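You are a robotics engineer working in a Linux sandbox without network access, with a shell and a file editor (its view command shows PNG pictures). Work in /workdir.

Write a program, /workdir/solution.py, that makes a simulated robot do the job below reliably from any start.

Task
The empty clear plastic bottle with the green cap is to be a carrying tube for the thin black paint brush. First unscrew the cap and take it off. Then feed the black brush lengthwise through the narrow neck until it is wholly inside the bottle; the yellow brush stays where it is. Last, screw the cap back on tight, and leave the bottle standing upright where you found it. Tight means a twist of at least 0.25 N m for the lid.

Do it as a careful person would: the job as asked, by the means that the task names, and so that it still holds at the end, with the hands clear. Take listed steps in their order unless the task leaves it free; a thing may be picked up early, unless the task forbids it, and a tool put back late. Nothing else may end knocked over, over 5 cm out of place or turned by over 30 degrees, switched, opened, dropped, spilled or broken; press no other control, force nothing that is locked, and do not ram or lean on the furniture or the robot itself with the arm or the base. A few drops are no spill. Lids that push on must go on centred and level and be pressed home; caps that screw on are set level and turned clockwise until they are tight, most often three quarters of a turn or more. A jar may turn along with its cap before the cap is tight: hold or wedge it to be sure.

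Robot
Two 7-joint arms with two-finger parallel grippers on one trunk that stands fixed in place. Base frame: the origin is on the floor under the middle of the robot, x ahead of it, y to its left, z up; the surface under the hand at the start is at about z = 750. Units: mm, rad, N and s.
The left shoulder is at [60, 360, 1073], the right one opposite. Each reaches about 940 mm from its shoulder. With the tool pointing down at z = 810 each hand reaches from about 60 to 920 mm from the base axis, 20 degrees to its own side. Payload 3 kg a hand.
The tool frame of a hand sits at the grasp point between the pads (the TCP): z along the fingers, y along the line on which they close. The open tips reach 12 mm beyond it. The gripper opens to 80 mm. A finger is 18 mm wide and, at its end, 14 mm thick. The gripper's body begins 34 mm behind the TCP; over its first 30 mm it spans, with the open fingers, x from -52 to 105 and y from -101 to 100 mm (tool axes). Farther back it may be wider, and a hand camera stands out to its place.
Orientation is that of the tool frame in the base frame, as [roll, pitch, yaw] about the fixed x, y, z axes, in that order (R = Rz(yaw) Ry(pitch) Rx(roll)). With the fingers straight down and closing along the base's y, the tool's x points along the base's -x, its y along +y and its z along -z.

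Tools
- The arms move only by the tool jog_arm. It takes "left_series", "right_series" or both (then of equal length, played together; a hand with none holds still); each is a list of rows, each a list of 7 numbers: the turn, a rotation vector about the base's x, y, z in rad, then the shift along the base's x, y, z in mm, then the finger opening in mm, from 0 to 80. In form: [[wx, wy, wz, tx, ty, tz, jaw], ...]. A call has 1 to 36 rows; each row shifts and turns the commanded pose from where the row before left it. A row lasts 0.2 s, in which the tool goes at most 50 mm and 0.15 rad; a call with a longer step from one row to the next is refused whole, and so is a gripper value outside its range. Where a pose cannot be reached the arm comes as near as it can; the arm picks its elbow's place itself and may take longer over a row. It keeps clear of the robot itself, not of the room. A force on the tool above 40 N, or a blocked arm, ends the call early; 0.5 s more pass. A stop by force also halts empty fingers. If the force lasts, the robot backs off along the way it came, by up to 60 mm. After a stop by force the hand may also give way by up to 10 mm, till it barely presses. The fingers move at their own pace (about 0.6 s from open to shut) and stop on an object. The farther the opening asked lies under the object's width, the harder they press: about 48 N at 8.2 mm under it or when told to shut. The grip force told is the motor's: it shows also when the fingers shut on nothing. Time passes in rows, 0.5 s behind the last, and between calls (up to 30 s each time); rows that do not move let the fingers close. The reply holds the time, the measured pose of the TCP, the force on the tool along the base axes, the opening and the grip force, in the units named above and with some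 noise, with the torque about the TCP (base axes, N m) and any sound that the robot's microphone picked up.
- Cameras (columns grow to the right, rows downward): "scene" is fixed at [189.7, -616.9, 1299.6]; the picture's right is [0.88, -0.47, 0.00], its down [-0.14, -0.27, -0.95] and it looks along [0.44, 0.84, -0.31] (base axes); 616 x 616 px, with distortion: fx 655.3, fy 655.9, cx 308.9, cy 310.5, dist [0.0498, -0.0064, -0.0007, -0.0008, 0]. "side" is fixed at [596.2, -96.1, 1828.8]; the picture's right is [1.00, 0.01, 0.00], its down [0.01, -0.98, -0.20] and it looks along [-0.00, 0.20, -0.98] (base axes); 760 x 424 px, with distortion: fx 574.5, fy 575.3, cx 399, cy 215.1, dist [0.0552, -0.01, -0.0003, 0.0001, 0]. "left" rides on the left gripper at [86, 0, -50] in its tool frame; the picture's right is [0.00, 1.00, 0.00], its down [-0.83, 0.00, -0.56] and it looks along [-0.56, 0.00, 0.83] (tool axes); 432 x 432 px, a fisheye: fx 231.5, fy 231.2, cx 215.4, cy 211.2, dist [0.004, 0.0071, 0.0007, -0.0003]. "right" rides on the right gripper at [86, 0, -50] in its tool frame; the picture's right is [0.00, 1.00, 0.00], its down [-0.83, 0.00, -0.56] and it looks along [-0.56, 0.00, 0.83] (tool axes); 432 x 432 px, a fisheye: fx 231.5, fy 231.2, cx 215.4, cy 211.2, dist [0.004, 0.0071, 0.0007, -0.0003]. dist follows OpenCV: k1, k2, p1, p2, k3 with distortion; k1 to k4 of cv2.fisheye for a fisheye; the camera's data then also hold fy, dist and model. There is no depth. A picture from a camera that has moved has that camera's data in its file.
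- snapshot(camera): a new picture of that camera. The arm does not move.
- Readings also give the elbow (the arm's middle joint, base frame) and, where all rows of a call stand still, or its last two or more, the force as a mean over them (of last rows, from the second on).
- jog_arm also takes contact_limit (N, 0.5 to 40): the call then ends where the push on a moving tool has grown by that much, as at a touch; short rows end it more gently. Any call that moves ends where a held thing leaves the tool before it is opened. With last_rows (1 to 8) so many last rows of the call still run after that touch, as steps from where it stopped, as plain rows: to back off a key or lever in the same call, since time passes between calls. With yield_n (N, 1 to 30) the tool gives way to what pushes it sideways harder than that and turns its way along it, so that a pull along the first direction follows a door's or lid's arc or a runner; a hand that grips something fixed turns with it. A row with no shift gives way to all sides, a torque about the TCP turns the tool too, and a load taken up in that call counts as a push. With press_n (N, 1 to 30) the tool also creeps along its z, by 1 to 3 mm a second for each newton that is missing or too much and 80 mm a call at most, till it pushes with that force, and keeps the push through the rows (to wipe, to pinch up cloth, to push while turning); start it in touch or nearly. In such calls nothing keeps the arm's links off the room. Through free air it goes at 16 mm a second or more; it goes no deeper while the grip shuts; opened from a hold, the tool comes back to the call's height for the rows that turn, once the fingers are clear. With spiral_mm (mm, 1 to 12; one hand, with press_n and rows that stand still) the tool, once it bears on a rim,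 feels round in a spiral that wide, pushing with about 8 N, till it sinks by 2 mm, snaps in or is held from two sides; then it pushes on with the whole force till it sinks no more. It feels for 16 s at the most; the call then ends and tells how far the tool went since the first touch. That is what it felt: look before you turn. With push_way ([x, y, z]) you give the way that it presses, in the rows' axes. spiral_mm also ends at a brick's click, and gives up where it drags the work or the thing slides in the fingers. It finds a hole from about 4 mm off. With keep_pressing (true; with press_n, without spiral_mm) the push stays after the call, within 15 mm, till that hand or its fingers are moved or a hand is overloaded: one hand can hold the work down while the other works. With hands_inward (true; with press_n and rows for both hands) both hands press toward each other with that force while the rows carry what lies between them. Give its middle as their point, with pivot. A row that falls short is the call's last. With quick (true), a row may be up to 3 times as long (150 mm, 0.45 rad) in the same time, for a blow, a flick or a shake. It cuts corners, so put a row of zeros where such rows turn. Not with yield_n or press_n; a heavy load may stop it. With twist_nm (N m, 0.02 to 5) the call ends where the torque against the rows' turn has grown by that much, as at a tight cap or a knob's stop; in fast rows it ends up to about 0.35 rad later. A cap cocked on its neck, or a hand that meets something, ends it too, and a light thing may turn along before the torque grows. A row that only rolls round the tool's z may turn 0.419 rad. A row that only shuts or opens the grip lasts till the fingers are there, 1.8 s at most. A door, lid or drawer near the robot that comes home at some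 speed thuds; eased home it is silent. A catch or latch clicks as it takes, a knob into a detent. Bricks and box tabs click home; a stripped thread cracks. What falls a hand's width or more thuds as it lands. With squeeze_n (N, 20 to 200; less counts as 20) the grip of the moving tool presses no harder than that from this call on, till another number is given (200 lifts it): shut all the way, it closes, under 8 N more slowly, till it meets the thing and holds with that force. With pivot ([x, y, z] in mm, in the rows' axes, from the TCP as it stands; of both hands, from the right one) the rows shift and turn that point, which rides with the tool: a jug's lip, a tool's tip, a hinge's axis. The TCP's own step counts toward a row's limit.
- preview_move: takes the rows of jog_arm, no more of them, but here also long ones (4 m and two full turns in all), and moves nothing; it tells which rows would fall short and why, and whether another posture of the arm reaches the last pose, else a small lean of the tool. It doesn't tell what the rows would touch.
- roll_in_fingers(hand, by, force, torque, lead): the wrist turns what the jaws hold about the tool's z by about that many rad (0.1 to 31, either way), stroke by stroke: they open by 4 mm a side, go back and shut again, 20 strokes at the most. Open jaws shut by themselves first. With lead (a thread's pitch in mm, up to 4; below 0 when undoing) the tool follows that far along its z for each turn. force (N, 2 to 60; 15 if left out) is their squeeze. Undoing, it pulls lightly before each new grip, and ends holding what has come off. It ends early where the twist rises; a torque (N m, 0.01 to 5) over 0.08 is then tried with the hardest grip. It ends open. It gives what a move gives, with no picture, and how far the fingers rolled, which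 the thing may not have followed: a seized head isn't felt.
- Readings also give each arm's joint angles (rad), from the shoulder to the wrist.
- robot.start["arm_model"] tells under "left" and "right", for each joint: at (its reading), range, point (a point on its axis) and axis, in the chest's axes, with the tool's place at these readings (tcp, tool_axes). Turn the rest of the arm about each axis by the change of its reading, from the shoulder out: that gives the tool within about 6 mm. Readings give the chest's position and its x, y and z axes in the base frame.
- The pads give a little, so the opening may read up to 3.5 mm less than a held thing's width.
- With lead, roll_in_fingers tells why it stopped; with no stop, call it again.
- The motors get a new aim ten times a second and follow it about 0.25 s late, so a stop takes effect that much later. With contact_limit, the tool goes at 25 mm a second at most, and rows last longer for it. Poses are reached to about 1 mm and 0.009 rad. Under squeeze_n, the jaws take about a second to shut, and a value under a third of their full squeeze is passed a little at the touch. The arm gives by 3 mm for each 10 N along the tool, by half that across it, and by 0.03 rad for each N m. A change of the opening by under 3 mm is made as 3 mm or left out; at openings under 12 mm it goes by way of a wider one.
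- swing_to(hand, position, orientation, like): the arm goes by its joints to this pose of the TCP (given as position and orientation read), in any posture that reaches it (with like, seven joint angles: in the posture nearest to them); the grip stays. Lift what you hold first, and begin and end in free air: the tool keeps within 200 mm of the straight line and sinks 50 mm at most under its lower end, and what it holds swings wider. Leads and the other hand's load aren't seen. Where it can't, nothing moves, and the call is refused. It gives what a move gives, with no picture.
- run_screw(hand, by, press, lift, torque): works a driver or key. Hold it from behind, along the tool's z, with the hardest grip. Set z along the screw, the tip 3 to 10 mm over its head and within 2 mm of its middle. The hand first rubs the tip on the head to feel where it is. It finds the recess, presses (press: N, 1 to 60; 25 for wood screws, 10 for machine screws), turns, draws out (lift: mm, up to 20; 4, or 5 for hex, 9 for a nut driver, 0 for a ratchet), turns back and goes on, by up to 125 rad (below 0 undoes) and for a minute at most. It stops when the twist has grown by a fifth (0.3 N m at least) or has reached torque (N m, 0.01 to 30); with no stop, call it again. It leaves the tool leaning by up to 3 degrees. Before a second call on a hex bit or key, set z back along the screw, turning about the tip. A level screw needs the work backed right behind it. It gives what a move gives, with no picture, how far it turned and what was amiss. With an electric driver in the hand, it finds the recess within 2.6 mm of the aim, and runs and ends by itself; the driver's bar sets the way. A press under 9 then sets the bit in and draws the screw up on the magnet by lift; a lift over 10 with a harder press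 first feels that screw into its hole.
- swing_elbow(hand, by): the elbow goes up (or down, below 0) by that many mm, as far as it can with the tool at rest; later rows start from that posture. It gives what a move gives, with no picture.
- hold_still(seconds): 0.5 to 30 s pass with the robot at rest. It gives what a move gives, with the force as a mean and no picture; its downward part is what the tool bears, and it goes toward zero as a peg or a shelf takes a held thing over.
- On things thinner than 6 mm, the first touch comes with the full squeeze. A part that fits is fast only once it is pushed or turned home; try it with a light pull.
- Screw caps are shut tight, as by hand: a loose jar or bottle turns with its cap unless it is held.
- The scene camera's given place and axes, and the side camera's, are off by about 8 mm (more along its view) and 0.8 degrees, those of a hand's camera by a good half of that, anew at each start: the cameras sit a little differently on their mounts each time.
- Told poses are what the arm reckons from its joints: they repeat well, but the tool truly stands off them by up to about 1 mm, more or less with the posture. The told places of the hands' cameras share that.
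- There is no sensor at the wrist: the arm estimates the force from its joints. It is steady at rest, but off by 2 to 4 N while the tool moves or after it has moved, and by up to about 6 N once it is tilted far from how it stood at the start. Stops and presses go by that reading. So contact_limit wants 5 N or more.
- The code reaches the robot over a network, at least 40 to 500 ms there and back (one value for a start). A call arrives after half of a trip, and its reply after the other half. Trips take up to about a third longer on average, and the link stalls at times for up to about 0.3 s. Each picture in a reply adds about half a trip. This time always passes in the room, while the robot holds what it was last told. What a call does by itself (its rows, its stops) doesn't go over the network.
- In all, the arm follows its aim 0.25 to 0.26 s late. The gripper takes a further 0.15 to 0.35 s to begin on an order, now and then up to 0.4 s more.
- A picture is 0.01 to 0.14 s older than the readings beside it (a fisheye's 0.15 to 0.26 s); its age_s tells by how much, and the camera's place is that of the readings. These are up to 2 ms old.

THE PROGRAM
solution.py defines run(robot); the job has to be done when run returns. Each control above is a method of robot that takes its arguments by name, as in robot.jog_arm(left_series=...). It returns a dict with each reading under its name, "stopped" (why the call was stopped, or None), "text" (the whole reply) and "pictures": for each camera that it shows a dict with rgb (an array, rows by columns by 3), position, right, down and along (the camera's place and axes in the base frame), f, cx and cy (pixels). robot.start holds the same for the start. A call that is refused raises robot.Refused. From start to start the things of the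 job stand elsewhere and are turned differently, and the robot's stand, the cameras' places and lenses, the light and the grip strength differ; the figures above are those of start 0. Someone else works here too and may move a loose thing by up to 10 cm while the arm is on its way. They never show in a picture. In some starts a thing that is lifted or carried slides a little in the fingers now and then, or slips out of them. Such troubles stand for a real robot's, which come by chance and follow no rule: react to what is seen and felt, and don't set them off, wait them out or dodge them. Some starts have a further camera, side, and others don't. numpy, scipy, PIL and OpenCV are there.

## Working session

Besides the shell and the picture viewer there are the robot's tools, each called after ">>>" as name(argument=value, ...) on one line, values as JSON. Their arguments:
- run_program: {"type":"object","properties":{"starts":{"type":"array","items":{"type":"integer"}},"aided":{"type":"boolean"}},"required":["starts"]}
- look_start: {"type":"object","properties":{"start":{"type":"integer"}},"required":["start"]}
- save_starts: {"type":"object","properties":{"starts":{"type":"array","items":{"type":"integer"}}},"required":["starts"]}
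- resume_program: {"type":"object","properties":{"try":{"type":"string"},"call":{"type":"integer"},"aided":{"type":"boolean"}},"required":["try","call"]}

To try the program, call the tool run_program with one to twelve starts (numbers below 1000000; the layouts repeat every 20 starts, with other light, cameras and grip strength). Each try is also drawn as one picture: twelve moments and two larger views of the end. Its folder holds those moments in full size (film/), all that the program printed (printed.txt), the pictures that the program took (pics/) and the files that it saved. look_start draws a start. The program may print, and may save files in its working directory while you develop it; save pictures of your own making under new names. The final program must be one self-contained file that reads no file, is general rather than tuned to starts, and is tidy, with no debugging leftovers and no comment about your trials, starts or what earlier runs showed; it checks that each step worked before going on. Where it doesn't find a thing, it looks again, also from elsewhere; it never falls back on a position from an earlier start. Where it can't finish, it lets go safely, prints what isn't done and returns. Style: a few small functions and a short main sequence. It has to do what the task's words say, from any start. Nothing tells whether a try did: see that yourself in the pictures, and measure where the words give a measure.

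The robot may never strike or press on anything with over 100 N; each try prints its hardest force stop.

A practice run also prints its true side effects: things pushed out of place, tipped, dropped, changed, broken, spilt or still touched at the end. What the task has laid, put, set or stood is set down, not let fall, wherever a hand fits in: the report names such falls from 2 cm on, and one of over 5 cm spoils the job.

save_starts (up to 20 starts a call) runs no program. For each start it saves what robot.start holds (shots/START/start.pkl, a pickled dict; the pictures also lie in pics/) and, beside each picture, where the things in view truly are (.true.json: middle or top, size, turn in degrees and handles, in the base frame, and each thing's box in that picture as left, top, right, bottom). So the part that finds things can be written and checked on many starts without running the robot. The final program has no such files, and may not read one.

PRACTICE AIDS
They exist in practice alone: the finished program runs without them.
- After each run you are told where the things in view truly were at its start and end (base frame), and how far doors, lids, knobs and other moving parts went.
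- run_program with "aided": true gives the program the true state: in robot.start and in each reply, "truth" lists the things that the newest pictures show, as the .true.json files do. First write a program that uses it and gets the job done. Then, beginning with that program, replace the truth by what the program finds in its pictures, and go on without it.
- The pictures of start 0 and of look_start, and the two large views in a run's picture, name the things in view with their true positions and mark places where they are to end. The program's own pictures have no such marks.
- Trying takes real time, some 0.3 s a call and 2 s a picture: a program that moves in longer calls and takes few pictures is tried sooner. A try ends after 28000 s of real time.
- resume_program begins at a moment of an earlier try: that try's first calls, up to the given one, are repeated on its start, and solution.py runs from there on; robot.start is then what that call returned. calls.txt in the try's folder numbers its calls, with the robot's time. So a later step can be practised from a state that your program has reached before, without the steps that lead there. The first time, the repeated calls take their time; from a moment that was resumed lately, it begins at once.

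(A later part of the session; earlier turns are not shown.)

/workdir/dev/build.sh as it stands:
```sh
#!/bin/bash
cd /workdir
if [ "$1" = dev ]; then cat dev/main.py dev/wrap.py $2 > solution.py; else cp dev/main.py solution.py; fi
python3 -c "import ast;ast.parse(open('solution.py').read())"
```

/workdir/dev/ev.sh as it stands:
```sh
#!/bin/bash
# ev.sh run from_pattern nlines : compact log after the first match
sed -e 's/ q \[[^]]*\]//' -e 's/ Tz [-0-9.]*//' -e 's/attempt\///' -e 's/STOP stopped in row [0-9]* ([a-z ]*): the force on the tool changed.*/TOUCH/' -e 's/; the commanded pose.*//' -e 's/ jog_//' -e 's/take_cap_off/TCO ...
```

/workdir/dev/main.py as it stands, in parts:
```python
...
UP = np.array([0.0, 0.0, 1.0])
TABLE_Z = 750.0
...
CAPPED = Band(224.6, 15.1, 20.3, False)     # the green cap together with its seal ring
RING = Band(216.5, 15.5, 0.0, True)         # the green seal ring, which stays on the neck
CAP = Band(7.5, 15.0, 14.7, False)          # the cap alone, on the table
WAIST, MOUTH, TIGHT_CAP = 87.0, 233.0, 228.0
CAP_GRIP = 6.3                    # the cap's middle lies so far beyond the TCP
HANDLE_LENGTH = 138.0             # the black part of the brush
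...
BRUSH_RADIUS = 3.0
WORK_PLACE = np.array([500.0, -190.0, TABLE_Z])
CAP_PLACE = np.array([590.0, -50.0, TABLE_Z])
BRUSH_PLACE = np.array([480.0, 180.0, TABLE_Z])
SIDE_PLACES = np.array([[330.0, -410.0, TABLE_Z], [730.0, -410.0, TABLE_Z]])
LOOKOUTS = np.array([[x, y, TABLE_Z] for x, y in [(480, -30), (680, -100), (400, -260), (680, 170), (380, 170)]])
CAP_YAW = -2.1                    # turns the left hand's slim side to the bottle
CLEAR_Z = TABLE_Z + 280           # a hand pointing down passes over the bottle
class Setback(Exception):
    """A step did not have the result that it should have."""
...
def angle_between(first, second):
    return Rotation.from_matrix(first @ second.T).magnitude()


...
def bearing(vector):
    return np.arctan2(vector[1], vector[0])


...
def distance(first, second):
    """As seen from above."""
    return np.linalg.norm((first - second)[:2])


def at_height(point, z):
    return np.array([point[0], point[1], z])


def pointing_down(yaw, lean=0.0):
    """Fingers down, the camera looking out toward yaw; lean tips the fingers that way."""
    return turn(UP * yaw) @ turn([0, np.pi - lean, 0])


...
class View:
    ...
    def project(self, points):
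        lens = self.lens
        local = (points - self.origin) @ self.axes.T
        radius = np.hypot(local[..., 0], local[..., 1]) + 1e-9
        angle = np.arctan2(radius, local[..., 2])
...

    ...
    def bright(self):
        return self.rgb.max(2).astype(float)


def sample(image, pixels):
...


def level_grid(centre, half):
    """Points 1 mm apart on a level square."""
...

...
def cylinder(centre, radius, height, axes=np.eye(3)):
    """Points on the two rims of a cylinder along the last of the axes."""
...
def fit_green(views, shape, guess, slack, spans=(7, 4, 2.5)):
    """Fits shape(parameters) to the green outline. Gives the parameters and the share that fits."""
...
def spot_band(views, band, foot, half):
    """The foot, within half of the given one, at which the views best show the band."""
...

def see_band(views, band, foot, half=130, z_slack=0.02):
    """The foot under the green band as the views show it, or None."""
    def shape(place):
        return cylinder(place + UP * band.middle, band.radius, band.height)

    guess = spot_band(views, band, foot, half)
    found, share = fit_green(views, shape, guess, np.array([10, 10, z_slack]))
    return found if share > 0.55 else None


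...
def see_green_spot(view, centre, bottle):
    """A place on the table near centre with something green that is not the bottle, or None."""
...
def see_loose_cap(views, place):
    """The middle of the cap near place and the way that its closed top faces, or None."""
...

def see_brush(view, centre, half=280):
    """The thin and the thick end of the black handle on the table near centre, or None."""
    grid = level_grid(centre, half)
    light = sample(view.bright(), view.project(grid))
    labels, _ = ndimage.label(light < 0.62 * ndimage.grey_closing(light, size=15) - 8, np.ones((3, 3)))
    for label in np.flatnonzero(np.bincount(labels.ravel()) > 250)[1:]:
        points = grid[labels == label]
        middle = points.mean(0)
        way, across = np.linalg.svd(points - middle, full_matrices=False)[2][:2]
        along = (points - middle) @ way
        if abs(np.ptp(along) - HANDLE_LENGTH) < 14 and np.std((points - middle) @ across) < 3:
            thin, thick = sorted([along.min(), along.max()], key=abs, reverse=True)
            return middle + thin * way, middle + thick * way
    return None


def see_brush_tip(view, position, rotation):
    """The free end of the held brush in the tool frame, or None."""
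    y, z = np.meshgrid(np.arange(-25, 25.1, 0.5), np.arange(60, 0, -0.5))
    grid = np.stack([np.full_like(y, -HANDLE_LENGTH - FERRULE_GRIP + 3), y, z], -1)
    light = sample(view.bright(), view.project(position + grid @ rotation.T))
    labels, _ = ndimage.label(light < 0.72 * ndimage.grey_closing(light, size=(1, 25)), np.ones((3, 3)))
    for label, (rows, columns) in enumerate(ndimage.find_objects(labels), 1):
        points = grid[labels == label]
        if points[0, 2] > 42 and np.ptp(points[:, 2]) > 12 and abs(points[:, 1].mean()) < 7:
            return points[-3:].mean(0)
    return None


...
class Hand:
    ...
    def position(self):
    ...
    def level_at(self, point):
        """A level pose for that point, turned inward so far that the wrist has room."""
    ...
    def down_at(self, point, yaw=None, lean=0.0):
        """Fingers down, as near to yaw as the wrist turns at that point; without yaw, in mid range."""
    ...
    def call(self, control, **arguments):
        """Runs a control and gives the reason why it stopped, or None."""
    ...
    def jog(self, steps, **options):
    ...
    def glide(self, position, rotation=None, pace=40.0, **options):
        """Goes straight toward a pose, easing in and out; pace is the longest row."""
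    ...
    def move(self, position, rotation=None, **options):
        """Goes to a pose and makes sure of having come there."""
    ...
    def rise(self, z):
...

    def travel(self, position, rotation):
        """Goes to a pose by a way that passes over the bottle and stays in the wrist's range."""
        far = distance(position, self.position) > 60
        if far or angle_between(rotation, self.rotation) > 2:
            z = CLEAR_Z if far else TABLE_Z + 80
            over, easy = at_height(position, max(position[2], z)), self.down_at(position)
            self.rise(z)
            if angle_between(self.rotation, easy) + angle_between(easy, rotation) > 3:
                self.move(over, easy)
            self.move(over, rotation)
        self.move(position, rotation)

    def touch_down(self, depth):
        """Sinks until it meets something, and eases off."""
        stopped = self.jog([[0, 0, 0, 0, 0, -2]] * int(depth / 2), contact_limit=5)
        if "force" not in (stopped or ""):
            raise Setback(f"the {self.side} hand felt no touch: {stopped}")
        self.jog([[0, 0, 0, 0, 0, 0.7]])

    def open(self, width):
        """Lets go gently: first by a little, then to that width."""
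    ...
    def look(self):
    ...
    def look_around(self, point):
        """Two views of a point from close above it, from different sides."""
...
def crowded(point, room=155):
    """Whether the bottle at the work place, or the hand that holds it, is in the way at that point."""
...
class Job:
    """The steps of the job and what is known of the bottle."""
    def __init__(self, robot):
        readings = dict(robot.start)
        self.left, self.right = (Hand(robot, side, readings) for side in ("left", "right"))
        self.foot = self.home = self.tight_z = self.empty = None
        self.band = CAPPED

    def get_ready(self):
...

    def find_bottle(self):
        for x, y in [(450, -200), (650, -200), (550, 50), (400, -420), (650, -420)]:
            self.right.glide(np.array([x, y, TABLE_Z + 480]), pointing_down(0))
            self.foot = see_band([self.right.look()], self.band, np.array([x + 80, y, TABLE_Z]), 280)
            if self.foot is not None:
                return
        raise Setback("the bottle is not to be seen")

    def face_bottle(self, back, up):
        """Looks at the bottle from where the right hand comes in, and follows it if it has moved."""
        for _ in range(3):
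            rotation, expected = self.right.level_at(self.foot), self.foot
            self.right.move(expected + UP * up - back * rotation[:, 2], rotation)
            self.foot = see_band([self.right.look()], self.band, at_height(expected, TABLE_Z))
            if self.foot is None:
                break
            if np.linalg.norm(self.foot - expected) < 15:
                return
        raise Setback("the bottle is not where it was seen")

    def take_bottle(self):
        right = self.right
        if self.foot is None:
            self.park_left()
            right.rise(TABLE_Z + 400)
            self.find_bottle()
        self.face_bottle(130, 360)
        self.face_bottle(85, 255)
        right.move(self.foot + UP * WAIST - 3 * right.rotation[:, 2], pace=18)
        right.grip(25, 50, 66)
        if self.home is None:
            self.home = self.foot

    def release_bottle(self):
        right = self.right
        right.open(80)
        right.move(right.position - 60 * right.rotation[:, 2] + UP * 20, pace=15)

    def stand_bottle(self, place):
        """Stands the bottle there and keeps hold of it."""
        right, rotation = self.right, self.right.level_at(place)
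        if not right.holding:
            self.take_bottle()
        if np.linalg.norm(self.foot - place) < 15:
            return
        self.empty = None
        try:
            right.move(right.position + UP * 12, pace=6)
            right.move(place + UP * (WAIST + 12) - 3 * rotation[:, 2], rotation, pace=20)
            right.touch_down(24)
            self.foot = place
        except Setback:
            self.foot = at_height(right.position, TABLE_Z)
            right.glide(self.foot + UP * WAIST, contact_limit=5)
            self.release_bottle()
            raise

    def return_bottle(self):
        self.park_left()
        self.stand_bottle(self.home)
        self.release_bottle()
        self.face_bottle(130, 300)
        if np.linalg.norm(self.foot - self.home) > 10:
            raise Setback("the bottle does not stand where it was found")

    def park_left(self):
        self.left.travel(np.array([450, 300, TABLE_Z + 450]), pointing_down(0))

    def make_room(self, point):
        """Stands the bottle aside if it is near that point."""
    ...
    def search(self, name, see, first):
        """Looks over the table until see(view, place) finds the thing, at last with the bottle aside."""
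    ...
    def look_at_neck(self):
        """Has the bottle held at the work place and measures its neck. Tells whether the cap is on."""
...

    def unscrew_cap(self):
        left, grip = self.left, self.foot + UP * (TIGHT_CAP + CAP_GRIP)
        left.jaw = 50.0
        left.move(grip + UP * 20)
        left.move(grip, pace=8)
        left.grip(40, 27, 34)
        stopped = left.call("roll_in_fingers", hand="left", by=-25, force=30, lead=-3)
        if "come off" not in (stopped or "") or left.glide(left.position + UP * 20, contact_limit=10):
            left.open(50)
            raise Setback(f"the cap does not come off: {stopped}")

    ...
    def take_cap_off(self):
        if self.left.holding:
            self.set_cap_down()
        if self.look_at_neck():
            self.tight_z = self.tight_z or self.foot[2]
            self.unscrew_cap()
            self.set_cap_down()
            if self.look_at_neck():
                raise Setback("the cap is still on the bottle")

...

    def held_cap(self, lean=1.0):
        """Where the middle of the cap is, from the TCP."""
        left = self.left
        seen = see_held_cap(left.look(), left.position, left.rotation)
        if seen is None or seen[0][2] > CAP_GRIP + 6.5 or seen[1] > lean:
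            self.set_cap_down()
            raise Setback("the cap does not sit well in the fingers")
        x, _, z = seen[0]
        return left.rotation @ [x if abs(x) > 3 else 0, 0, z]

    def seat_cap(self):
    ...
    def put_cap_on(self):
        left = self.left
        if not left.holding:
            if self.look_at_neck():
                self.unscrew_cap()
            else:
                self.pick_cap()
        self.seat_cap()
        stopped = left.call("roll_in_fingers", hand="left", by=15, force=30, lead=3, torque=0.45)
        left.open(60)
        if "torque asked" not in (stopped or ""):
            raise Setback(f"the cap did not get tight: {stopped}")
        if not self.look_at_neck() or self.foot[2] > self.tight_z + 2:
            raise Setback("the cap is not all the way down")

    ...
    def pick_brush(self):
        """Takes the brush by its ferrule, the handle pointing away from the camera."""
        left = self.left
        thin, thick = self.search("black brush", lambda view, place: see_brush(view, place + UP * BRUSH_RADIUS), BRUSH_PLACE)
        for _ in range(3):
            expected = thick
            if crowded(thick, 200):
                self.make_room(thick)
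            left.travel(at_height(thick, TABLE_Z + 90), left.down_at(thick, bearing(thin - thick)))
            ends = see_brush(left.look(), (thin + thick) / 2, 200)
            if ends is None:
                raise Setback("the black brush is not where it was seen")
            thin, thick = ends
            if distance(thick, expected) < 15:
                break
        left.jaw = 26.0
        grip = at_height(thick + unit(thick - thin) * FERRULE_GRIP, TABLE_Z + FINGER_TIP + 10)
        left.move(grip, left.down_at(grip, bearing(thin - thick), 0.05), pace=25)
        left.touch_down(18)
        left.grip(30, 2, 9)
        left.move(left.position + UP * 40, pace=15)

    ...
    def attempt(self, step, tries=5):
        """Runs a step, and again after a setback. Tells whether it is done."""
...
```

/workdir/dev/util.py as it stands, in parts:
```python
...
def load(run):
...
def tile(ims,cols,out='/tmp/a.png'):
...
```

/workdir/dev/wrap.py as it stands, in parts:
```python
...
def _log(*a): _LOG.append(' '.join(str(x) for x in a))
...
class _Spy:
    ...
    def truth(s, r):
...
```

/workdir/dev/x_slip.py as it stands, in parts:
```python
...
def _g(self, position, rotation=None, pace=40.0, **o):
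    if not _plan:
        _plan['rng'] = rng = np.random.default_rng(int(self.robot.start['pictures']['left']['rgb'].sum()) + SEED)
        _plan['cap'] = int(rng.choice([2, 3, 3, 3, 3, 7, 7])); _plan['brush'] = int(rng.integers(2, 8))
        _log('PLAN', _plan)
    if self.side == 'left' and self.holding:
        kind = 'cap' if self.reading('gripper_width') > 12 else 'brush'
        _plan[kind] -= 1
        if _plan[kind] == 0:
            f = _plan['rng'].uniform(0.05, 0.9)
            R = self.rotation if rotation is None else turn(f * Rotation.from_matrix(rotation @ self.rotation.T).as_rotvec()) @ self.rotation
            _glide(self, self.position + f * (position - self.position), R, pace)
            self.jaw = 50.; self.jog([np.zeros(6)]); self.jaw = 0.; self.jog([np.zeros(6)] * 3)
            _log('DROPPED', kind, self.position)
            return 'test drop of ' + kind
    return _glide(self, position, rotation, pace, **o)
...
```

```bash
cd /workdir
cat > /tmp/t9.py <<'EOF'
import sys,time; sys.path.insert(0,'/workdir/dev')
from util import *
ims=[]
for s in (42,45,47):
    V=load(f'015_start{s}')
    for i,v in enumerate(V):
        if v.cam=='right' and i>8 and ('face_bottle' in v.where or 'find_bottle' in v.where) and 'sod' in v.truth:
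            c=np.array(v.truth['sod']['centre'],float); c[2]=750; band=RING
            g=spot_band([v],band,c,130)
            a=fit_green([v],lambda p:cylinder(p+UP*band.middle,band.radius,band.height),g,np.array([10,10,.02]))
            print(s,i,v.p[2],g-c,a[0]-c,a[1])
            u,w=v.project(c+UP*216).round().astype(int); ims.append(cv2.resize(v.rgb[w-40:w+40,u-40:u+40],None,fx=2.5,fy=2.5,interpolation=cv2.INTER_CUBIC))
tile(ims,5)
import pickle
st=pickle.load(open(glob.glob('/workdir/shots/0/start.pkl')[0],'rb'))
for h in('left','right'): print(h,st['arm_model'][h]['range'])
EOF
python3 /tmp/t9.py; grep -h -A1 "unscrew_cap jog.*squeeze" runs/015_start4[0123]/log.txt | grep -o "q \[[^]]*\]"; grep -h "find_bottle jog\|get_ready jog_ R" runs/015_start45/log.txt | cut -c1-150;  for s in 40 41 42 43 46; do grep -A6 "DROPPED" runs/015_start$s/log.txt | grep -E "DROPPED|truth" | sed 's/truth soda[^|]*|//' | cut -c1-100; done
```

```text
42 31 1050.3 [ 0. -2.  0.] [ 1.04 -3.03  0.  ] 0.5333333333333333
45 11 1114.3 [ 51. -12.   0.] [ 53.83 -10.16  -0.  ] 0.21666666666666667
45 12 1230.5 [-13.  80.   0.] [-6.87 79.16 -0.  ] 0.2833333333333333
45 13 1229.6 [64. 76.  0.] [70.35 78.2  -0.  ] 0.23333333333333334
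q [0.6, 0.6, 0.4, 1.5, -0.3, 1.1, -1.1]
q [0.9, 0.5, -0.0, 1.5, 0.0, 1.1, 1.8]
q [0.6, 0.6, 0.3, 1.5, -0.2, 1.1, -1.1]
q [1.0, 0.5, -0.1, 1.5, 0.0, 1.1, 1.8]
q [0.7, 0.6, 0.2, 1.5, -0.1, 1.1, -1.1]
q [1.0, 0.5, -0.2, 1.5, 0.1, 1.1, 1.9]
q [0.7, 0.6, 0.3, 1.5, -0.2, 1.1, -1.1]
q [1.0, 0.6, -0.1, 1.5, 0.1, 1.1, 1.9]
  4 t8 attempt/get_ready jog_ R [449.5, -199.5, 1230.5] w 80.0 F [0.1, 0.2, -1.3] Tz 0.14 q [-0.0, -0.5, 0.3, 2.1, 0.1, 1.5, 0.2]   
  8 t12 attempt/take_cap_off/look_at_neck/stand_bottle/take_bottle/find_bottle jog_ R [450.6, -200.7, 1230.3] w 80.0 F [0.0, 1.1, -0.8] Tz 0.13 q [-0.
 79 t213 attempt/take_cap_off/look_at_neck/stand_bottle/take_bottle/find_bottle jog_ R [449.7, -199.6, 1230.6] w 79.5 F [0.0, -0.7, -2.0] Tz 0.09 q [-
 82 t217 attempt/take_cap_off/look_at_neck/stand_bottle/take_bottle/find_bottle jog_ R [649.9, -200.1, 1229.4] w 79.5 F [-0.6, 0.3, -1.0] Tz 0.11 q [-
 85 t222 attempt/take_cap_off/look_at_neck/stand_bottle/take_bottle/find_bottle jog_ R [550.2, 50.7, 1230.1] w 79.5 F [-0.3, 0.0, -2.1] Tz 0.0 q [0.3,
 88 t229 attempt/take_cap_off/look_at_neck/stand_bottle/take_bottle/find_bottle jog_ R [399.3, -420.5, 1230.3] w 79.5 F [0.2, 1.7, -1.9] Tz 0.07 q [-0
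 97 t246 attempt/take_cap_off/look_at_neck/stand_bottle/take_bottle/find_bottle jog_ R [449.6, -200.4, 1229.5] w 79.5 F [0.1, -1.1, -2.5] Tz 0.1 q [0.
100 t251 attempt/take_cap_off/look_at_neck/stand_bottle/take_bottle/find_bottle jog_ R [649.7, -199.9, 1230.0] w 79.5 F [-1.1, 0.7, -0.3] Tz 0.14 q [0
103 t255 attempt/take_cap_off/look_at_neck/stand_bottle/take_bottle/find_bottle jog_ R [550.3, 50.2, 1230.2] w 79.5 F [0.9, -1.4, -0.7] Tz 0.06 q [0.4
106 t262 attempt/take_cap_off/look_at_neck/stand_bottle/take_bottle/find_bottle jog_ R [399.3, -420.6, 1230.1] w 79.5 F [-0.5, 1.3, -0.9] Tz 0.04 q [0
DROPPED cap [ 513.3 -167.7 1029.6]
       blac[530, 200, 753] y-180 t89  | lid[534, -151, 758] y8 t180 
DROPPED brush [ 512.3  232.  1030. ]
       blac[551, 164, 753] y-152 t89  | lid[534, -151, 758] y8 t180 
DROPPED cap [ 537.2 -130.9 1030.1]
       blac[480, 200, 753] y180 t89  | lid[478, -97, 758] y133 t0 
DROPPED brush [ 480.1  180.1 1029.8]
       blac[536, 188, 755] y-80 t91  | lid[478, -97, 758] y133 t0 
DROPPED brush [ 503.7 -176.8 1187.8]
       blac[502, -180, 845] y-14 t5 inL[-342.2, -0.1, 20.2] | lid[588, -50, 758] y25 t0 
DROPPED cap [ 564.9  -84.4 1029.8]
       blac[500, -179, 845] y-13 t5  | lid[751, -178, 758] y108 t180 
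DROPPED cap [ 542.9 -123.5 1030.2]
       blac[530, 100, 753] y180 t89  | lid[537, -148, 758] y-159 t0 
DROPPED brush [ 479.3  180.  1129.4]
       blac[504, 277, 753] y-14 t89 inL[-376.4, -2.6, -100.0] | lid[537, -148, 758] y-159 t0 
DROPPED cap [ 561.   -93.  1029.8]
       blac[480, 150, 753] y-180 t89  | lid[561, -93, 758] y-84 t0 
DROPPED brush [ 480.4  180.4 1030.1]
       blac[390, 129, 753] y-63 t89  | lid[561, -93, 758] y-84 t0 Traceback (most recent call last):
  File "/tmp/t9.py", line 12, in <module>
    u,w=v.project(c+UP*216).round().astype(int); ims.append(cv2.resize(v.rgb[w-40:w+40,u-40:u+40],None,fx=2.5,fy=2.5,interpolation=cv2.INTER_CUBIC))
                                                            ~~~~~~~~~~^^^^^^^^^^^^^^^^^^^^^^^^^^^^^^^^^^^^^^^^^^^^^^^^^^^^^^^^^^^^^^^^^^^^^^^^^^^^^
cv2.error: OpenCV(4.12.0) /io/opencv/modules/imgproc/src/resize.cpp:4208: error: (-215:Assertion failed) !ssize.empty() in function 'resize'
```

View /tmp/a.png

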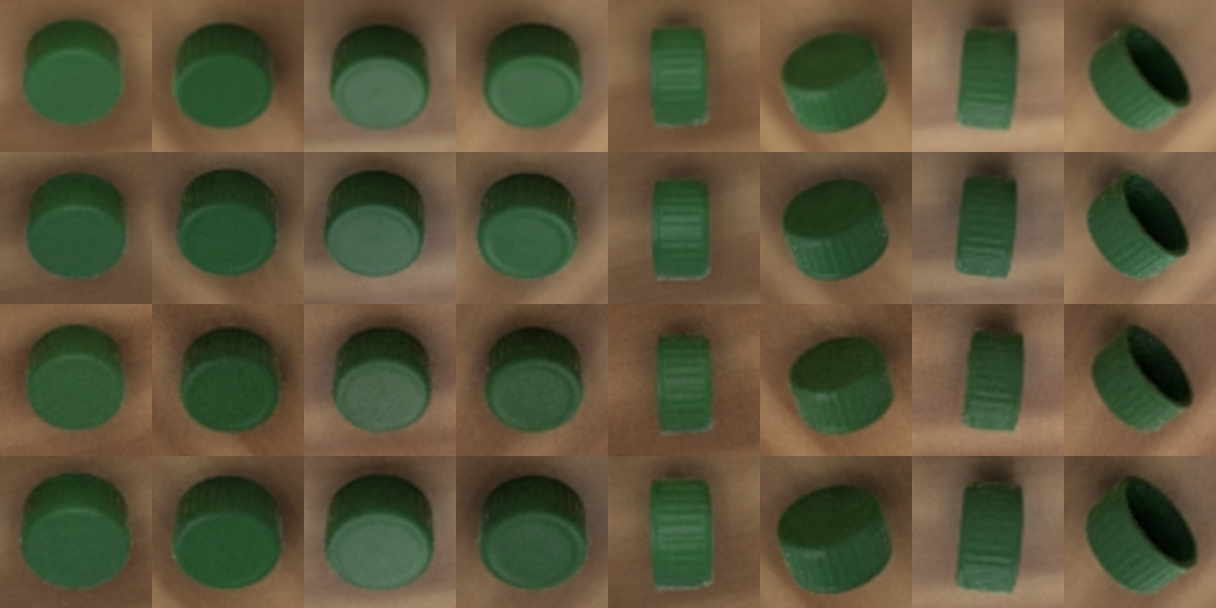

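```bash
cd /workdir && dev/ev.sh 015_start40 "DROPPED brush" 40 | grep -v truth | cut -c1-130; cat > /tmp/t10.py <<'EOF'
import sys,time; sys.path.insert(0,'/workdir/dev')
from util import *
V=load('015_start40')
S=[v for v in V if v.where.endswith('pick_brush/search')]
tile([v.rgb for v in S[1:4]]+[S[-1].rgb],4)
EOF
python3 /tmp/t10.py
```

```text
DROPPED brush [ 512.3  232.  1030. ]
SETBACK the left hand was stopped: test drop of brush
 65 t132 FB/pick_brush/search L [480.6, 180.4, 1059.3] w 80.0 F [0.5, -0.2, 0.8]   
 66 t133 FB/pick_brush/search L [480.4, 179.8, 1060.4] w 80.0 F [-0.2, 0.1, 0.9]   
 68 FB/pick_brush/search snap left #11
       see_brush None
 69 t137 FB/pick_brush/search L [479.5, -30.0, 1060.3] w 80.0 F [-1.0, 0.2, 0.9]   
 70 t138 FB/pick_brush/search L [479.6, -29.7, 1060.4] w 80.0 F [-0.9, 0.2, 0.9]   
 72 FB/pick_brush/search snap left #12
       see_brush None
 73 t141 FB/pick_brush/search L [680.4, -100.2, 1059.4] w 80.0 F [-0.1, -0.1, 0.2]   
 74 t142 FB/pick_brush/search L [680.7, -99.9, 1059.9] w 80.0 F [-0.3, 0.2, 0.3]   
 76 FB/pick_brush/search snap left #13
       see_brush None
 77 t146 FB/pick_brush/search L [415.1, -250.9, 1060.1] w 80.0 F [1.2, 0.5, 0.6]   
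 78 t147 FB/pick_brush/search L [415.1, -251.3, 1059.9] w 80.0 F [0.4, 0.3, 0.0]   
SETBACK the left hand does not reach [ 400. -260. 1060.]
 80 t153 FB/pick_brush/search L [480.0, 180.5, 1060.0] w 80.0 F [-0.5, 0.5, -0.7]   
 81 t154 FB/pick_brush/search L [479.5, 179.3, 1060.6] w 80.0 F [-0.2, 0.3, -0.9]   
 83 FB/pick_brush/search snap left #14
       see_brush None
 84 t157 FB/pick_brush/search L [480.2, -30.0, 1060.2] w 80.0 F [0.2, 0.7, 0.3]   
 85 t158 FB/pick_brush/search L [480.3, -29.6, 1060.1] w 80.0 F [0.2, 0.7, 0.4]   
 87 FB/pick_brush/search snap left #15
       see_brush [[589.26, 88.14, 753.0], [527.83, 202.37, 753.0]]
 88 t162 FB/pick_brush L [527.1, 202.7, 1030.1] w 80.0 F [0.0, 0.4, 0.8]   
 89 t164 FB/pick_brush L [528.0, 201.3, 839.7] w 80.0 F [-0.3, 0.3, 0.2]   
 91 FB/pick_brush snap left #16
       see_brush [[590.03, 88.52, 753.0], [527.98, 203.03, 753.0]]
 92 t166 FB/pick_brush L [522.0, 213.5, 772.3] w 32.6 F [-0.2, 1.0, -0.5]   
 93 t168 FB/pick_brush L [522.1, 213.6, 762.1] w 26.2 F [0.3, -0.3, 0.5]   TOUCH
 94 t169 FB/pick_brush L [522.2, 213.7, 763.1] w 26.2 F [0.6, -0.7, -0.1]   
 95 t171 FB/pick_brush L [522.2, 213.8, 763.1] w 4.5 F [0.6, -0.7, 0.0] {'squeeze_n': 30}  
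 96 t172 FB/pick_brush L [521.7, 213.9, 802.5] w 4.6 F [-0.7, 0.3, -0.1]   
```

View /tmp/a.png

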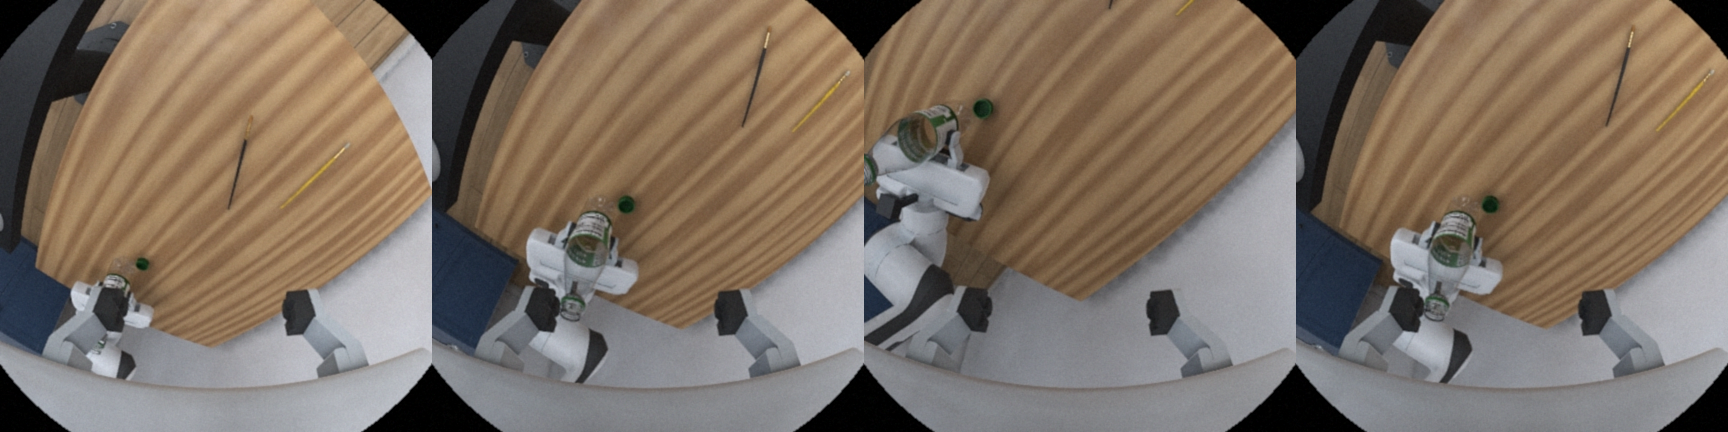

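```bash
cd /workdir && cat > /tmp/t11.py <<'EOF'
import sys,time,os; sys.path.insert(0,'/workdir/dev')
from util import *
D=[]
for run in sorted(glob.glob('/workdir/runs/01[25]_*')+glob.glob('/workdir/runs/009_*')):
    for v in load(run.split('/')[-1]):
        if v.cam=='left' and ('search' in v.where or 'brush' in v.where) and v.r['left_gripper_width']>70 and v.R[2,2]<-.9:
            v.run=run[-11:]; D.append(v)
pickle.dump(D,open('/tmp/brush.pkl','wb')); print(len(D))
EOF
python3 /tmp/t11.py; cat > /tmp/t12.py <<'EOF'
import sys,time,os; sys.path.insert(0,'/workdir/dev')
from util import *
D=pickle.load(open('/tmp/brush.pkl','rb'))
def comps(view,centre,half,k,off):
    grid = level_grid(centre, half)
    light = sample(view.bright(), view.project(grid))
    ratio=(light+off)/(ndimage.grey_closing(light, size=15)+1)
    labels, _ = ndimage.label(ratio<k, np.ones((3, 3)))
    out=[]
    for label in np.flatnonzero(np.bincount(labels.ravel()) > 150)[1:]:
        points = grid[labels == label]; middle = points.mean(0)
        way, across = np.linalg.svd(points - middle, full_matrices=False)[2][:2]
        along = (points - middle) @ way
        thin, thick = sorted([along.min(), along.max()], key=abs, reverse=True)
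        out.append((middle+thin*way,middle+thick*way,np.ptp(along),np.std((points - middle) @ across),np.percentile(ratio[labels==label],25),abs(thin)-abs(thick)))
    return out
for k,off in((.62,8),(.7,5),(.76,5)):
    T={True:[],False:[]};F=[];miss=0
    for v in D:
        b=v.truth.get('bla'); on=b and b['centre'][2]<760
        c=at_height(v.p,753); hit=False
        for thin,thick,L,w,r,asym in comps(v,c,280,k,off):
            if on and distance((thin+thick)/2,np.array(b['centre']))<45 and L>60:
                hit=True; T[v.p[2]<900].append((L,w,r,asym,distance(thick,np.array(b['centre']))))
            elif 95<L<170 and w<4: F.append((v.run,round(L),round(w,1),round(r,2),((thin+thick)/2)[:2].round()))
        if on and not hit and distance(c,np.array(b['centre']))<200: miss+=1
    print(k,'miss',miss,'false',len(F),F[:6])
    for n in T: print('  near' if n else '  far',len(T[n]),*np.percentile(T[n],[0,10,50,100],axis=0).T)
EOF
python3 /tmp/t12.py | sed 's/np.float64//g; s/array//g'
```

```text
77
0.62 miss 0 false 6 [('015_start40', 153, (1.4), (0.53), ([202., -24.])), ('015_start41', 166, (1.7), (0.29), ([202., -17.])), ('015_start41', 167, (1.5), (0.26), ([202., -16.])), ('015_start46', 164, (1.7), (0.27), ([202., -18.])), ('015_start46', 163, (1.7), (0.27), ([202., -18.])), ('015_start47', 109, (1.5), (0.58), ([202., -46.]))]
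  near 26 [131.   131.07 133.02 139.24] [1.1  1.18 1.25 1.45] [0.37 0.38 0.4  0.46] [12.12 13.92 16.01 21.62] [44.81 44.91 45.92 47.41]
  far 30 [104.71 121.24 132.51 137.75] [0.94 1.01 1.21 1.41] [0.41 0.44 0.48 0.54] [ 6.57 12.   14.76 23.71] [44.1  44.61 45.71 51.8 ]
0.7 miss 0 false 14 [('015_start40', 167, (1.7), (0.5), ([203., -16.])), ('015_start40', 167, (1.7), (0.49), ([203., -17.])), ('015_start40', 131, (1.6), (0.58), ([ 202., -244.])), ('015_start40', 163, (1.7), (0.56), ([202., -19.])), ('015_start41', 166, (1.8), (0.26), ([202., -17.])), ('015_start41', 168, (1.6), (0.24), ([203., -15.]))]
  near 26 [132.01 133.   134.57 174.1 ] [1.37 1.45 1.52 1.96] [0.36 0.37 0.39 0.44] [ 0.16  2.19 12.05 16.66] [45.21 45.86 46.71 91.89]
  far 30 [132.88 133.92 136.   172.03] [1.39 1.44 1.55 1.89] [0.4  0.43 0.48 0.54] [ 6.94  8.32 10.62 18.05] [44.51 45.41 46.53 88.9 ]
0.76 miss 0 false 33 [('/009_start0', 127, (1.3), (0.65), ([662., 264.])), ('009_start11', 112, (1.2), (0.66), ([614., 221.])), ('009_start14', 113, (1.2), (0.65), ([615., 169.])), ('/009_start4', 103, (1.2), (0.66), ([614., 224.])), ('/009_start7', 141, (1.4), (0.64), ([615., 206.])), ('012_start20', 125, (1.4), (0.64), ([664., 266.]))]
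  near 26 [133.01 135.39 175.07 179.04] [1.61 1.71 2.13 2.65] [0.37 0.38 0.4  0.45] [ 0.31  1.6   6.73 16.31] [45.5  46.51 86.81 93.62]
  far 30 [134.01 136.01 137.21 176.02] [1.63 1.69 1.79 2.14] [0.41 0.44 0.49 0.55] [ 0.96  3.06  8.88 14.9 ] [45.12 45.62 47.09 89.89]
```

```bash
cd /workdir && python3 - <<'EOF'
p='dev/main.py'; s=open(p).read()
def rep(a,b):
    global s
    assert s.count(a)==1,(a,s.count(a))
    s=s.replace(a,b)
def between(a,b,new):
    global s
    i=s.index(a); j=s.index(b,i); s=s[:i]+new+s[j:]
rep("[(480, -30), (680, -100), (400, -260), (680, 170), (380, 170)]","[(450, -60), (680, -100), (520, -220), (680, 170), (380, 170)]")
rep("WAIST, MOUTH, TIGHT_CAP = 87.0,","WAIST, MOUTH, TIGHT_CAP = 86.0,")
between('def see_brush(view','def see_brush_tip','''def see_brush(view, centre, half=280):
    """The thin and the thick end of the black handle on the table near centre, or None."""
    grid = level_grid(at_height(centre, TABLE_Z + BRUSH_RADIUS), half)
    light = sample(view.bright(), view.project(grid))
    labels, _ = ndimage.label(light < 0.62 * ndimage.grey_closing(light, size=15) - 8, np.ones((3, 3)))
    for label in np.flatnonzero(np.bincount(labels.ravel()) > 200)[1:]:
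        points = grid[labels == label]
        middle = points.mean(0)
        way, across = np.linalg.svd(points - middle, full_matrices=False)[2][:2]
        along = (points - middle) @ way
        beside = view.project(np.vstack([points + 12 * across, points - 12 * across]))
        on_wood = np.mean(sample(view.rgb @ np.array([1.0, 0, -1]), beside) > 15) > 0.75
        if on_wood and 0.7 < np.ptp(along) / HANDLE_LENGTH < 1.1 and np.std((points - middle) @ across) < 3:
            thin, thick = sorted([along.min(), along.max()], key=abs, reverse=True)
            return middle + thin * way, middle + thick * way
    return None


''')
rep('''lambda view, place: see_brush(view, place + UP * BRUSH_RADIUS), BRUSH_PLACE)''','see_brush, BRUSH_PLACE)')
between('    def travel(','    def touch_down','''    def travel(self, position, rotation, clear=CLEAR_Z):
        """Goes to a pose by a way that is no lower than clear and stays in the wrist's range."""
        far, turning = distance(position, self.position) > 60, angle_between(rotation, self.rotation)
        if far or turning > 2:
            z = clear if far else TABLE_Z + 80
            over, easy = at_height(position, max(position[2], z)), self.down_at(position)
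            self.rise(z)
            if turning > 0.2 and angle_between(self.rotation, easy) + angle_between(easy, rotation) > 3:
                self.move(over, easy)
            if position[2] < z:
                self.move(over, rotation)
        self.move(position, rotation)

''')
between('    def unscrew_cap(self):','    def held_cap','''    def lift_cap_off(self):
        """Unscrews the cap, unless it lies loose on the neck and comes with a light pull."""
        left, grip = self.left, self.foot + UP * (TIGHT_CAP + CAP_GRIP)
        left.jaw = 50.0
        left.move(grip + UP * 20)
        left.move(grip, pace=8)
        left.grip(40, 27, 36)
        if self.opened and not left.glide(grip + UP * 28, contact_limit=6):
            return
        self.opened = True
        stopped = left.call("roll_in_fingers", hand="left", by=-25, force=30, lead=-3)
        if "come off" not in (stopped or "") or left.glide(left.position + UP * 20, contact_limit=10):
            left.open(50)
            raise Setback(f"the cap does not come off: {stopped}")

    def grip_cap(self, middle, rotation):
        left = self.left
        grip = middle - rotation[:, 2] * (CAP_GRIP + 0.7) + UP * 10 * (1 + rotation[2, 2])
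        left.travel(grip + UP * 45, rotation)
        left.jaw = 50.0
        left.move(grip, pace=12)
        left.grip(40, 13, 36)

    def set_cap_down(self, rotation=None):
        left = self.left
        clear = CLEAR_Z if distance(self.foot, WORK_PLACE) < 150 else TABLE_Z + 50
        left.travel(CAP_PLACE + UP * 34, left.rotation if rotation is None else rotation, clear)
        left.touch_down(26)
        left.open(50)

    def take_cap_off(self):
        """Ends with the neck bare and measured and the left hand empty."""
        if self.left.holding:
            self.set_cap_down()
        if self.look_at_neck():
            self.tight_z = self.tight_z or self.foot[2]
            self.lift_cap_off()
            self.set_cap_down()
            if self.look_at_neck():
                raise Setback("the cap is still on the bottle")

    def cap_pose(self, views, place):
        seen = see_loose_cap(views, place)
        if seen is None:
            raise Setback("the cap is not where it was seen")
        return seen

    def fetch_cap(self, place):
        """Brings the cap to its place from far out or from beside the bottle."""
        left, rotation = self.left, pointing_down(bearing(place - self.left.shoulder), 0.5)
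        self.make_room(place)
        left.travel(place + UP * 70, rotation)
        self.grip_cap(self.cap_pose([left.look()], place)[0], rotation)
        self.set_cap_down()

    def tip_cap(self, middle, top):
        """Turns a cap that does not stand on its opening by up to a quarter turn toward that."""
        self.make_room(middle)
        yaw, lean = (-1.0, 0.55) if top[2] < -0.5 else (bearing(-top), 0.1)
        self.grip_cap(middle, self.left.down_at(middle, yaw, lean))
        self.set_cap_down(self.left.down_at(CAP_PLACE, 1.2, -1.0))

    def pick_cap(self):
        """Takes the cap from above, after setting it upright in a free place if need be."""
        left = self.left
        for _ in range(7):
            place = self.search("cap", lambda view, near: see_green_spot(view, near, self.foot), CAP_PLACE)
            if crowded(place) or distance(place, left.shoulder) > 760:
                self.fetch_cap(place)
                continue
            middle, top = self.cap_pose(left.look_around(place + UP * CAP.middle), place)
            if top[2] < 0.5:
                self.tip_cap(middle, top)
            elif distance(self.foot, WORK_PLACE) > 15:
                self.park_left()
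                self.look_at_neck()
            else:
                return self.grip_cap(middle, left.down_at(middle, CAP_YAW))
        raise Setback("the cap does not stay upright")

''')
rep('''            self.set_cap_down()
            raise Setback("the cap does not sit well''','''            raise Setback("the cap does not sit well''')
rep('''        if not left.holding:
            if self.look_at_neck():
                self.unscrew_cap()
            else:
                self.pick_cap()
        self.seat_cap()''','''        self.take_cap_off()
        self.pick_cap()
        self.seat_cap()''')
rep("        self.band = CAPPED\n","        self.band, self.opened = CAPPED, False\n")
open(p,'w').write(s)
EOF
cat > dev/x_ring.py <<'EOF'

def _run(robot):
    job = Job(robot); right = job.right
    job.get_ready(); job.attempt(job.take_cap_off); job.park_left()
    for place in [WORK_PLACE, *SIDE_PLACES]:
        job.stand_bottle(place); job.release_bottle(); R = right.level_at(place)
        for back, up in ((130, 300), (100, 280), (85, 255), (70, 230)):
            right.move(place + UP * up - back * R[:, 2], R); right.look()
        right.move(place + UP * WAIST - 3 * R[:, 2], pace=18); right.grip(25, 50, 66)
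EOF
dev/build.sh dev dev/x_ring.py; cat > /tmp/t13.py <<'EOF'
import sys; sys.path.insert(0,'/workdir/dev')
from util import *
D=pickle.load(open('/tmp/brush.pkl','rb')); ok=0
for v in D:
    b=v.truth.get('bla'); on=b and b['centre'][2]<760; r=see_brush(v,v.p)
    if r is not None and on and abs(distance(r[1],np.array(b['centre']))-46)<7: ok+=1
    elif r is not None or (on and distance(v.p,np.array(b['centre']))<260): print(v.run,v.p,r,b and b['centre'])
print(ok)
EOF
python3 /tmp/t13.py
```

```text
56
```

>>> run_program(starts=[48,49,50,51,52], aided=true)

```text
start 48: the program ran to its end; ended at 247 s after 110 calls; force stops 0; side effects: soda was pushed out of place; soda is still touched; picture: runs/016_start48/film.png
truly, at the start (base frame, mm): soda bottle middle [573.0, -37.0, 866.0], turned -7.0 degrees; black paint brush middle [480.0, 150.0, 753.0], turned -180.0 degrees; lid middle [573.0, -37.0, 978.0], turned -7.0 degrees
truly, at the end (base frame, mm): soda bottle middle [730.0, -410.0, 867.0], turned -53.0 degrees; black paint brush middle [480.0, 150.0, 753.0], turned -180.0 degrees; lid middle [590.0, -50.0, 758.0], turned -9.0 degrees

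start 49: the program ran to its end; ended at 224 s after 107 calls; force stops 0; side effects: soda was pushed out of place; soda is still touched; picture: runs/016_start49/film.png
truly, at the start (base frame, mm): soda bottle middle [451.0, -34.0, 866.0], turned 62.0 degrees; black paint brush middle [480.0, 150.0, 753.0], turned -180.0 degrees; lid middle [451.0, -34.0, 978.0], turned 62.0 degrees
truly, at the end (base frame, mm): soda bottle middle [731.0, -408.0, 867.0], turned -19.0 degrees; black paint brush middle [480.0, 150.0, 753.0], turned -180.0 degrees; lid middle [618.0, 4.0, 758.0], turned -136.0 degrees
take_cap_off: the left hand was stopped: stopped in row 6 (left hand): the held thing left the tool; the commanded pose is now the measured one

start 50: the program ran to its end; ended at 207 s after 110 calls; force stops 0; side effects: soda was pushed out of place; soda is still touched; picture: runs/016_start50/film.png
truly, at the start (base frame, mm): soda bottle middle [744.0, -72.0, 866.0], turned -53.0 degrees; black paint brush middle [530.0, 100.0, 753.0], turned 180.0 degrees; lid middle [744.0, -72.0, 978.0], turned -53.0 degrees
truly, at the end (base frame, mm): soda bottle middle [730.0, -410.0, 867.0], turned -71.0 degrees; black paint brush middle [530.0, 100.0, 753.0], turned 180.0 degrees; lid middle [593.0, -51.0, 758.0], turned -27.0 degrees

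start 51: the program ran to its end; ended at 206 s after 111 calls; force stops 0; side effects: soda was pushed out of place; soda is still touched; picture: runs/016_start51/film.png
truly, at the start (base frame, mm): soda bottle middle [753.0, -160.0, 866.0], turned 177.0 degrees; black paint brush middle [480.0, 150.0, 753.0], turned 180.0 degrees; lid middle [753.0, -160.0, 978.0], turned 177.0 degrees
truly, at the end (base frame, mm): soda bottle middle [729.0, -411.0, 867.0], turned 162.0 degrees; black paint brush middle [480.0, 150.0, 753.0], turned 180.0 degrees; lid middle [589.0, -50.0, 758.0], turned -156.0 degrees

start 52: the program ran to its end; ended at 255 s after 110 calls; force stops 0; side effects: soda was pushed out of place; soda is still touched; picture: runs/016_start52/film.png
truly, at the start (base frame, mm): soda bottle middle [625.0, -161.0, 866.0], turned 54.0 degrees; black paint brush middle [480.0, 100.0, 753.0], turned 180.0 degrees; lid middle [625.0, -161.0, 978.0], turned 54.0 degrees
truly, at the end (base frame, mm): soda bottle middle [729.0, -411.0, 867.0], turned 21.0 degrees; black paint brush middle [480.0, 100.0, 753.0], turned 180.0 degrees; lid middle [589.0, -50.0, 758.0], turned 66.0 degrees
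```

```bash
cd /workdir && cat > /tmp/t14.py <<'EOF'
import sys,time; sys.path.insert(0,'/workdir/dev')
from util import *
ims=[]; res={}
for s in (48,49,50,51,52):
    V=load(f'016_start{s}'); R=[v for v in V if v.cam=='right' and v.where=='' and v.p[2]<1100]
    for i,v in enumerate(R):
        c=np.array(v.truth['sod']['centre'],float); c[2]=750; band=RING
        if i%4==0: print(s,(c-[WORK_PLACE,*SIDE_PLACES][i//4])[:2],end=' ')
        g=spot_band([v],band,c+[7,-6,0],40)
        a=fit_green([v],lambda p:cylinder(p+UP*band.middle,band.radius,band.height),g,np.array([10,10,.02]))
        res.setdefault(i%4,[]).append((round(distance(g,c)),round(distance(a[0],c)),round(a[1],2)))
        if i<4 and s<51:
            u,w=v.project(c+UP*216).round().astype(int); ims.append(cv2.resize(v.rgb[w-40:w+40,u-40:u+40],None,fx=2,fy=2,interpolation=cv2.INTER_CUBIC))
print()
for k in res: print(k,str(res[k]).replace('np.float64',''))
tile(ims,6)
EOF
python3 /tmp/t14.py
```

```text
48 [0. 1.] 48 [0. 1.] 48 [0. 0.] 49 [0. 1.] 49 [11.  2.] 49 [1. 2.] 50 [0. 0.] 50 [-1.  0.] 50 [ 0. -1.] 51 [1. 0.] 51 [ 0. -1.] 51 [ 0. -1.] 52 [0. 1.] 52 [-1.  0.] 52 [ 0. -1.] 
0 [(1, 3, (0.57)), (1, 3, (0.6)), (1, 3, (0.57)), (1, 2, (0.5)), (2, 2, (0.53)), (1, 2, (0.52)), (0, 2, (0.52)), (0, 2, (0.4)), (1, 1, (0.47)), (1, 2, (0.53)), (1, 2, (0.55)), (1, 2, (0.57)), (0, 2, (0.52)), (1, 2, (0.38)), (0, 2, (0.52))]
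1 [(2, 3, (0.65)), (2, 3, (0.58)), (1, 3, (0.55)), (1, 2, (0.55)), (1, 2, (0.52)), (1, 2, (0.55)), (0, 1, (0.48)), (0, 1, (0.43)), (1, 1, (0.47)), (1, 2, (0.57)), (1, 1, (0.55)), (1, 2, (0.55)), (1, 2, (0.5)), (1, 2, (0.5)), (0, 2, (0.5))]
2 [(1, 2, (0.58)), (2, 3, (0.55)), (1, 2, (0.58)), (1, 2, (0.55)), (1, 2, (0.53)), (1, 2, (0.53)), (0, 1, (0.53)), (0, 2, (0.52)), (1, 1, (0.53)), (0, 2, (0.53)), (1, 2, (0.55)), (1, 2, (0.57)), (1, 2, (0.55)), (1, 2, (0.47)), (0, 2, (0.52))]
3 [(1, 2, (0.55)), (1, 3, (0.55)), (1, 2, (0.55)), (1, 2, (0.53)), (1, 2, (0.55)), (1, 2, (0.55)), (0, 2, (0.53)), (1, 2, (0.52)), (1, 1, (0.5)), (0, 2, (0.53)), (1, 2, (0.53)), (1, 2, (0.53)), (1, 2, (0.53)), (1, 2, (0.52)), (1, 2, (0.52))]
```

View /tmp/a.png

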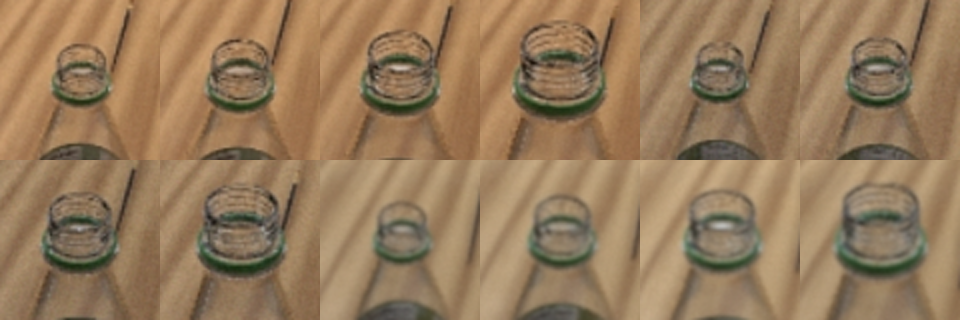

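```bash
cd /workdir && python3 - <<'EOF'
p='dev/main.py'; s=open(p).read()
def rep(a,b):
    global s
    assert s.count(a)==1,(a,s.count(a))
    s=s.replace(a,b)
def between(a,b,new):
    global s
    i=s.index(a); j=s.index(b,i); s=s[:i]+new+s[j:]
rep("    return found if share > 0.55 else None","    return found if share > (0.35 if band.hollow else 0.55) else None")
rep("def see_band(views, band, foot, half=130, z_slack=0.02):","def see_band(views, band, foot, half, z_slack=0.02):")
between('    def find_bottle(self):','    def release_bottle','''    def find_bottle(self):
        right = self.right
        self.park_left()
        right.rise(TABLE_Z + 400)
        for x, y in [(450, -200), (650, -200), (550, 0), (400, -420), (650, -420)]:
            right.move(np.array([x, y, TABLE_Z + 480]), pointing_down(0))
            foot = see_band([right.look()], self.band, np.array([x + 80, y, TABLE_Z]), 280)
            if foot is not None:
                self.foot = foot
                return
        raise Setback("the bottle is not to be seen")

    def face_bottle(self, back, up):
        """Looks at the bottle from where the right hand comes in. Tells whether it stands there."""
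        for _ in range(3):
            rotation, expected = self.right.level_at(self.foot), at_height(self.foot, TABLE_Z)
            self.right.move(expected + UP * up - back * rotation[:, 2], rotation)
            foot = see_band([self.right.look()], self.band, expected, 40 if self.band.hollow else 130)
            if foot is None:
                return False
            self.foot = foot
            if distance(foot, expected) < 15:
                return True
        return False

    def take_bottle(self):
        right = self.right
        if self.foot is None or not self.face_bottle(130, 300):
            self.find_bottle()
            self.face_bottle(130, 360)
        if not self.face_bottle(85, 255):
            raise Setback("the bottle is not where it was seen")
        right.move(self.foot + UP * WAIST - 3 * right.rotation[:, 2], pace=18)
        right.grip(25, 50, 66)
        if self.home is None:
            self.home = self.foot

''')
rep('''        self.face_bottle(130, 300)
        if np.linalg.norm(self.foot - self.home) > 10:''','''        if not self.face_bottle(130, 300) or distance(self.foot, self.home) > 10:''')
rep('''        if np.linalg.norm(self.foot - place) < 15:''','''        if distance(self.foot, place) < 8:''')
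rep('''        self.left.travel(np.array([450, 300, TABLE_Z + 450]), pointing_down(0))
''','''        if distance(self.left.position, PARK) > 10:
            self.left.travel(PARK, pointing_down(0))
''')
rep('''CAP_YAW = -2.1 ''','''PARK = np.array([450.0, 300.0, TABLE_Z + 480])
CAP_YAW = -2.1 ''')
open(p,'w').write(s)
p='dev/x_slip.py'; s=open(p).read()
s=s.replace("rng.choice([2, 3, 3, 3, 3, 7, 7])","rng.choice([2, 3, 3, 3, 4, 5, 6, 6])").replace("        _log('PLAN'","        _plan['bottle'] = int(rng.choice([2, 4, 6, 99]))\n        _log('PLAN'")
s=s.replace("if self.side == 'left' and self.holding:\n        kind = 'cap' if","if self.holding:\n        kind = 'bottle' if self.side == 'right' else 'cap' if")
s=s.replace("self.jaw = 50.; self.jog([np.zeros(6)]); self.jaw = 0.","self.jaw = 50. if self.side == 'left' else 66.; self.jog([np.zeros(6)]); self.jaw = 0.")
open(p,'w').write(s)
EOF
dev/build.sh dev dev/x_slip.py
```

```text
(no output)
```

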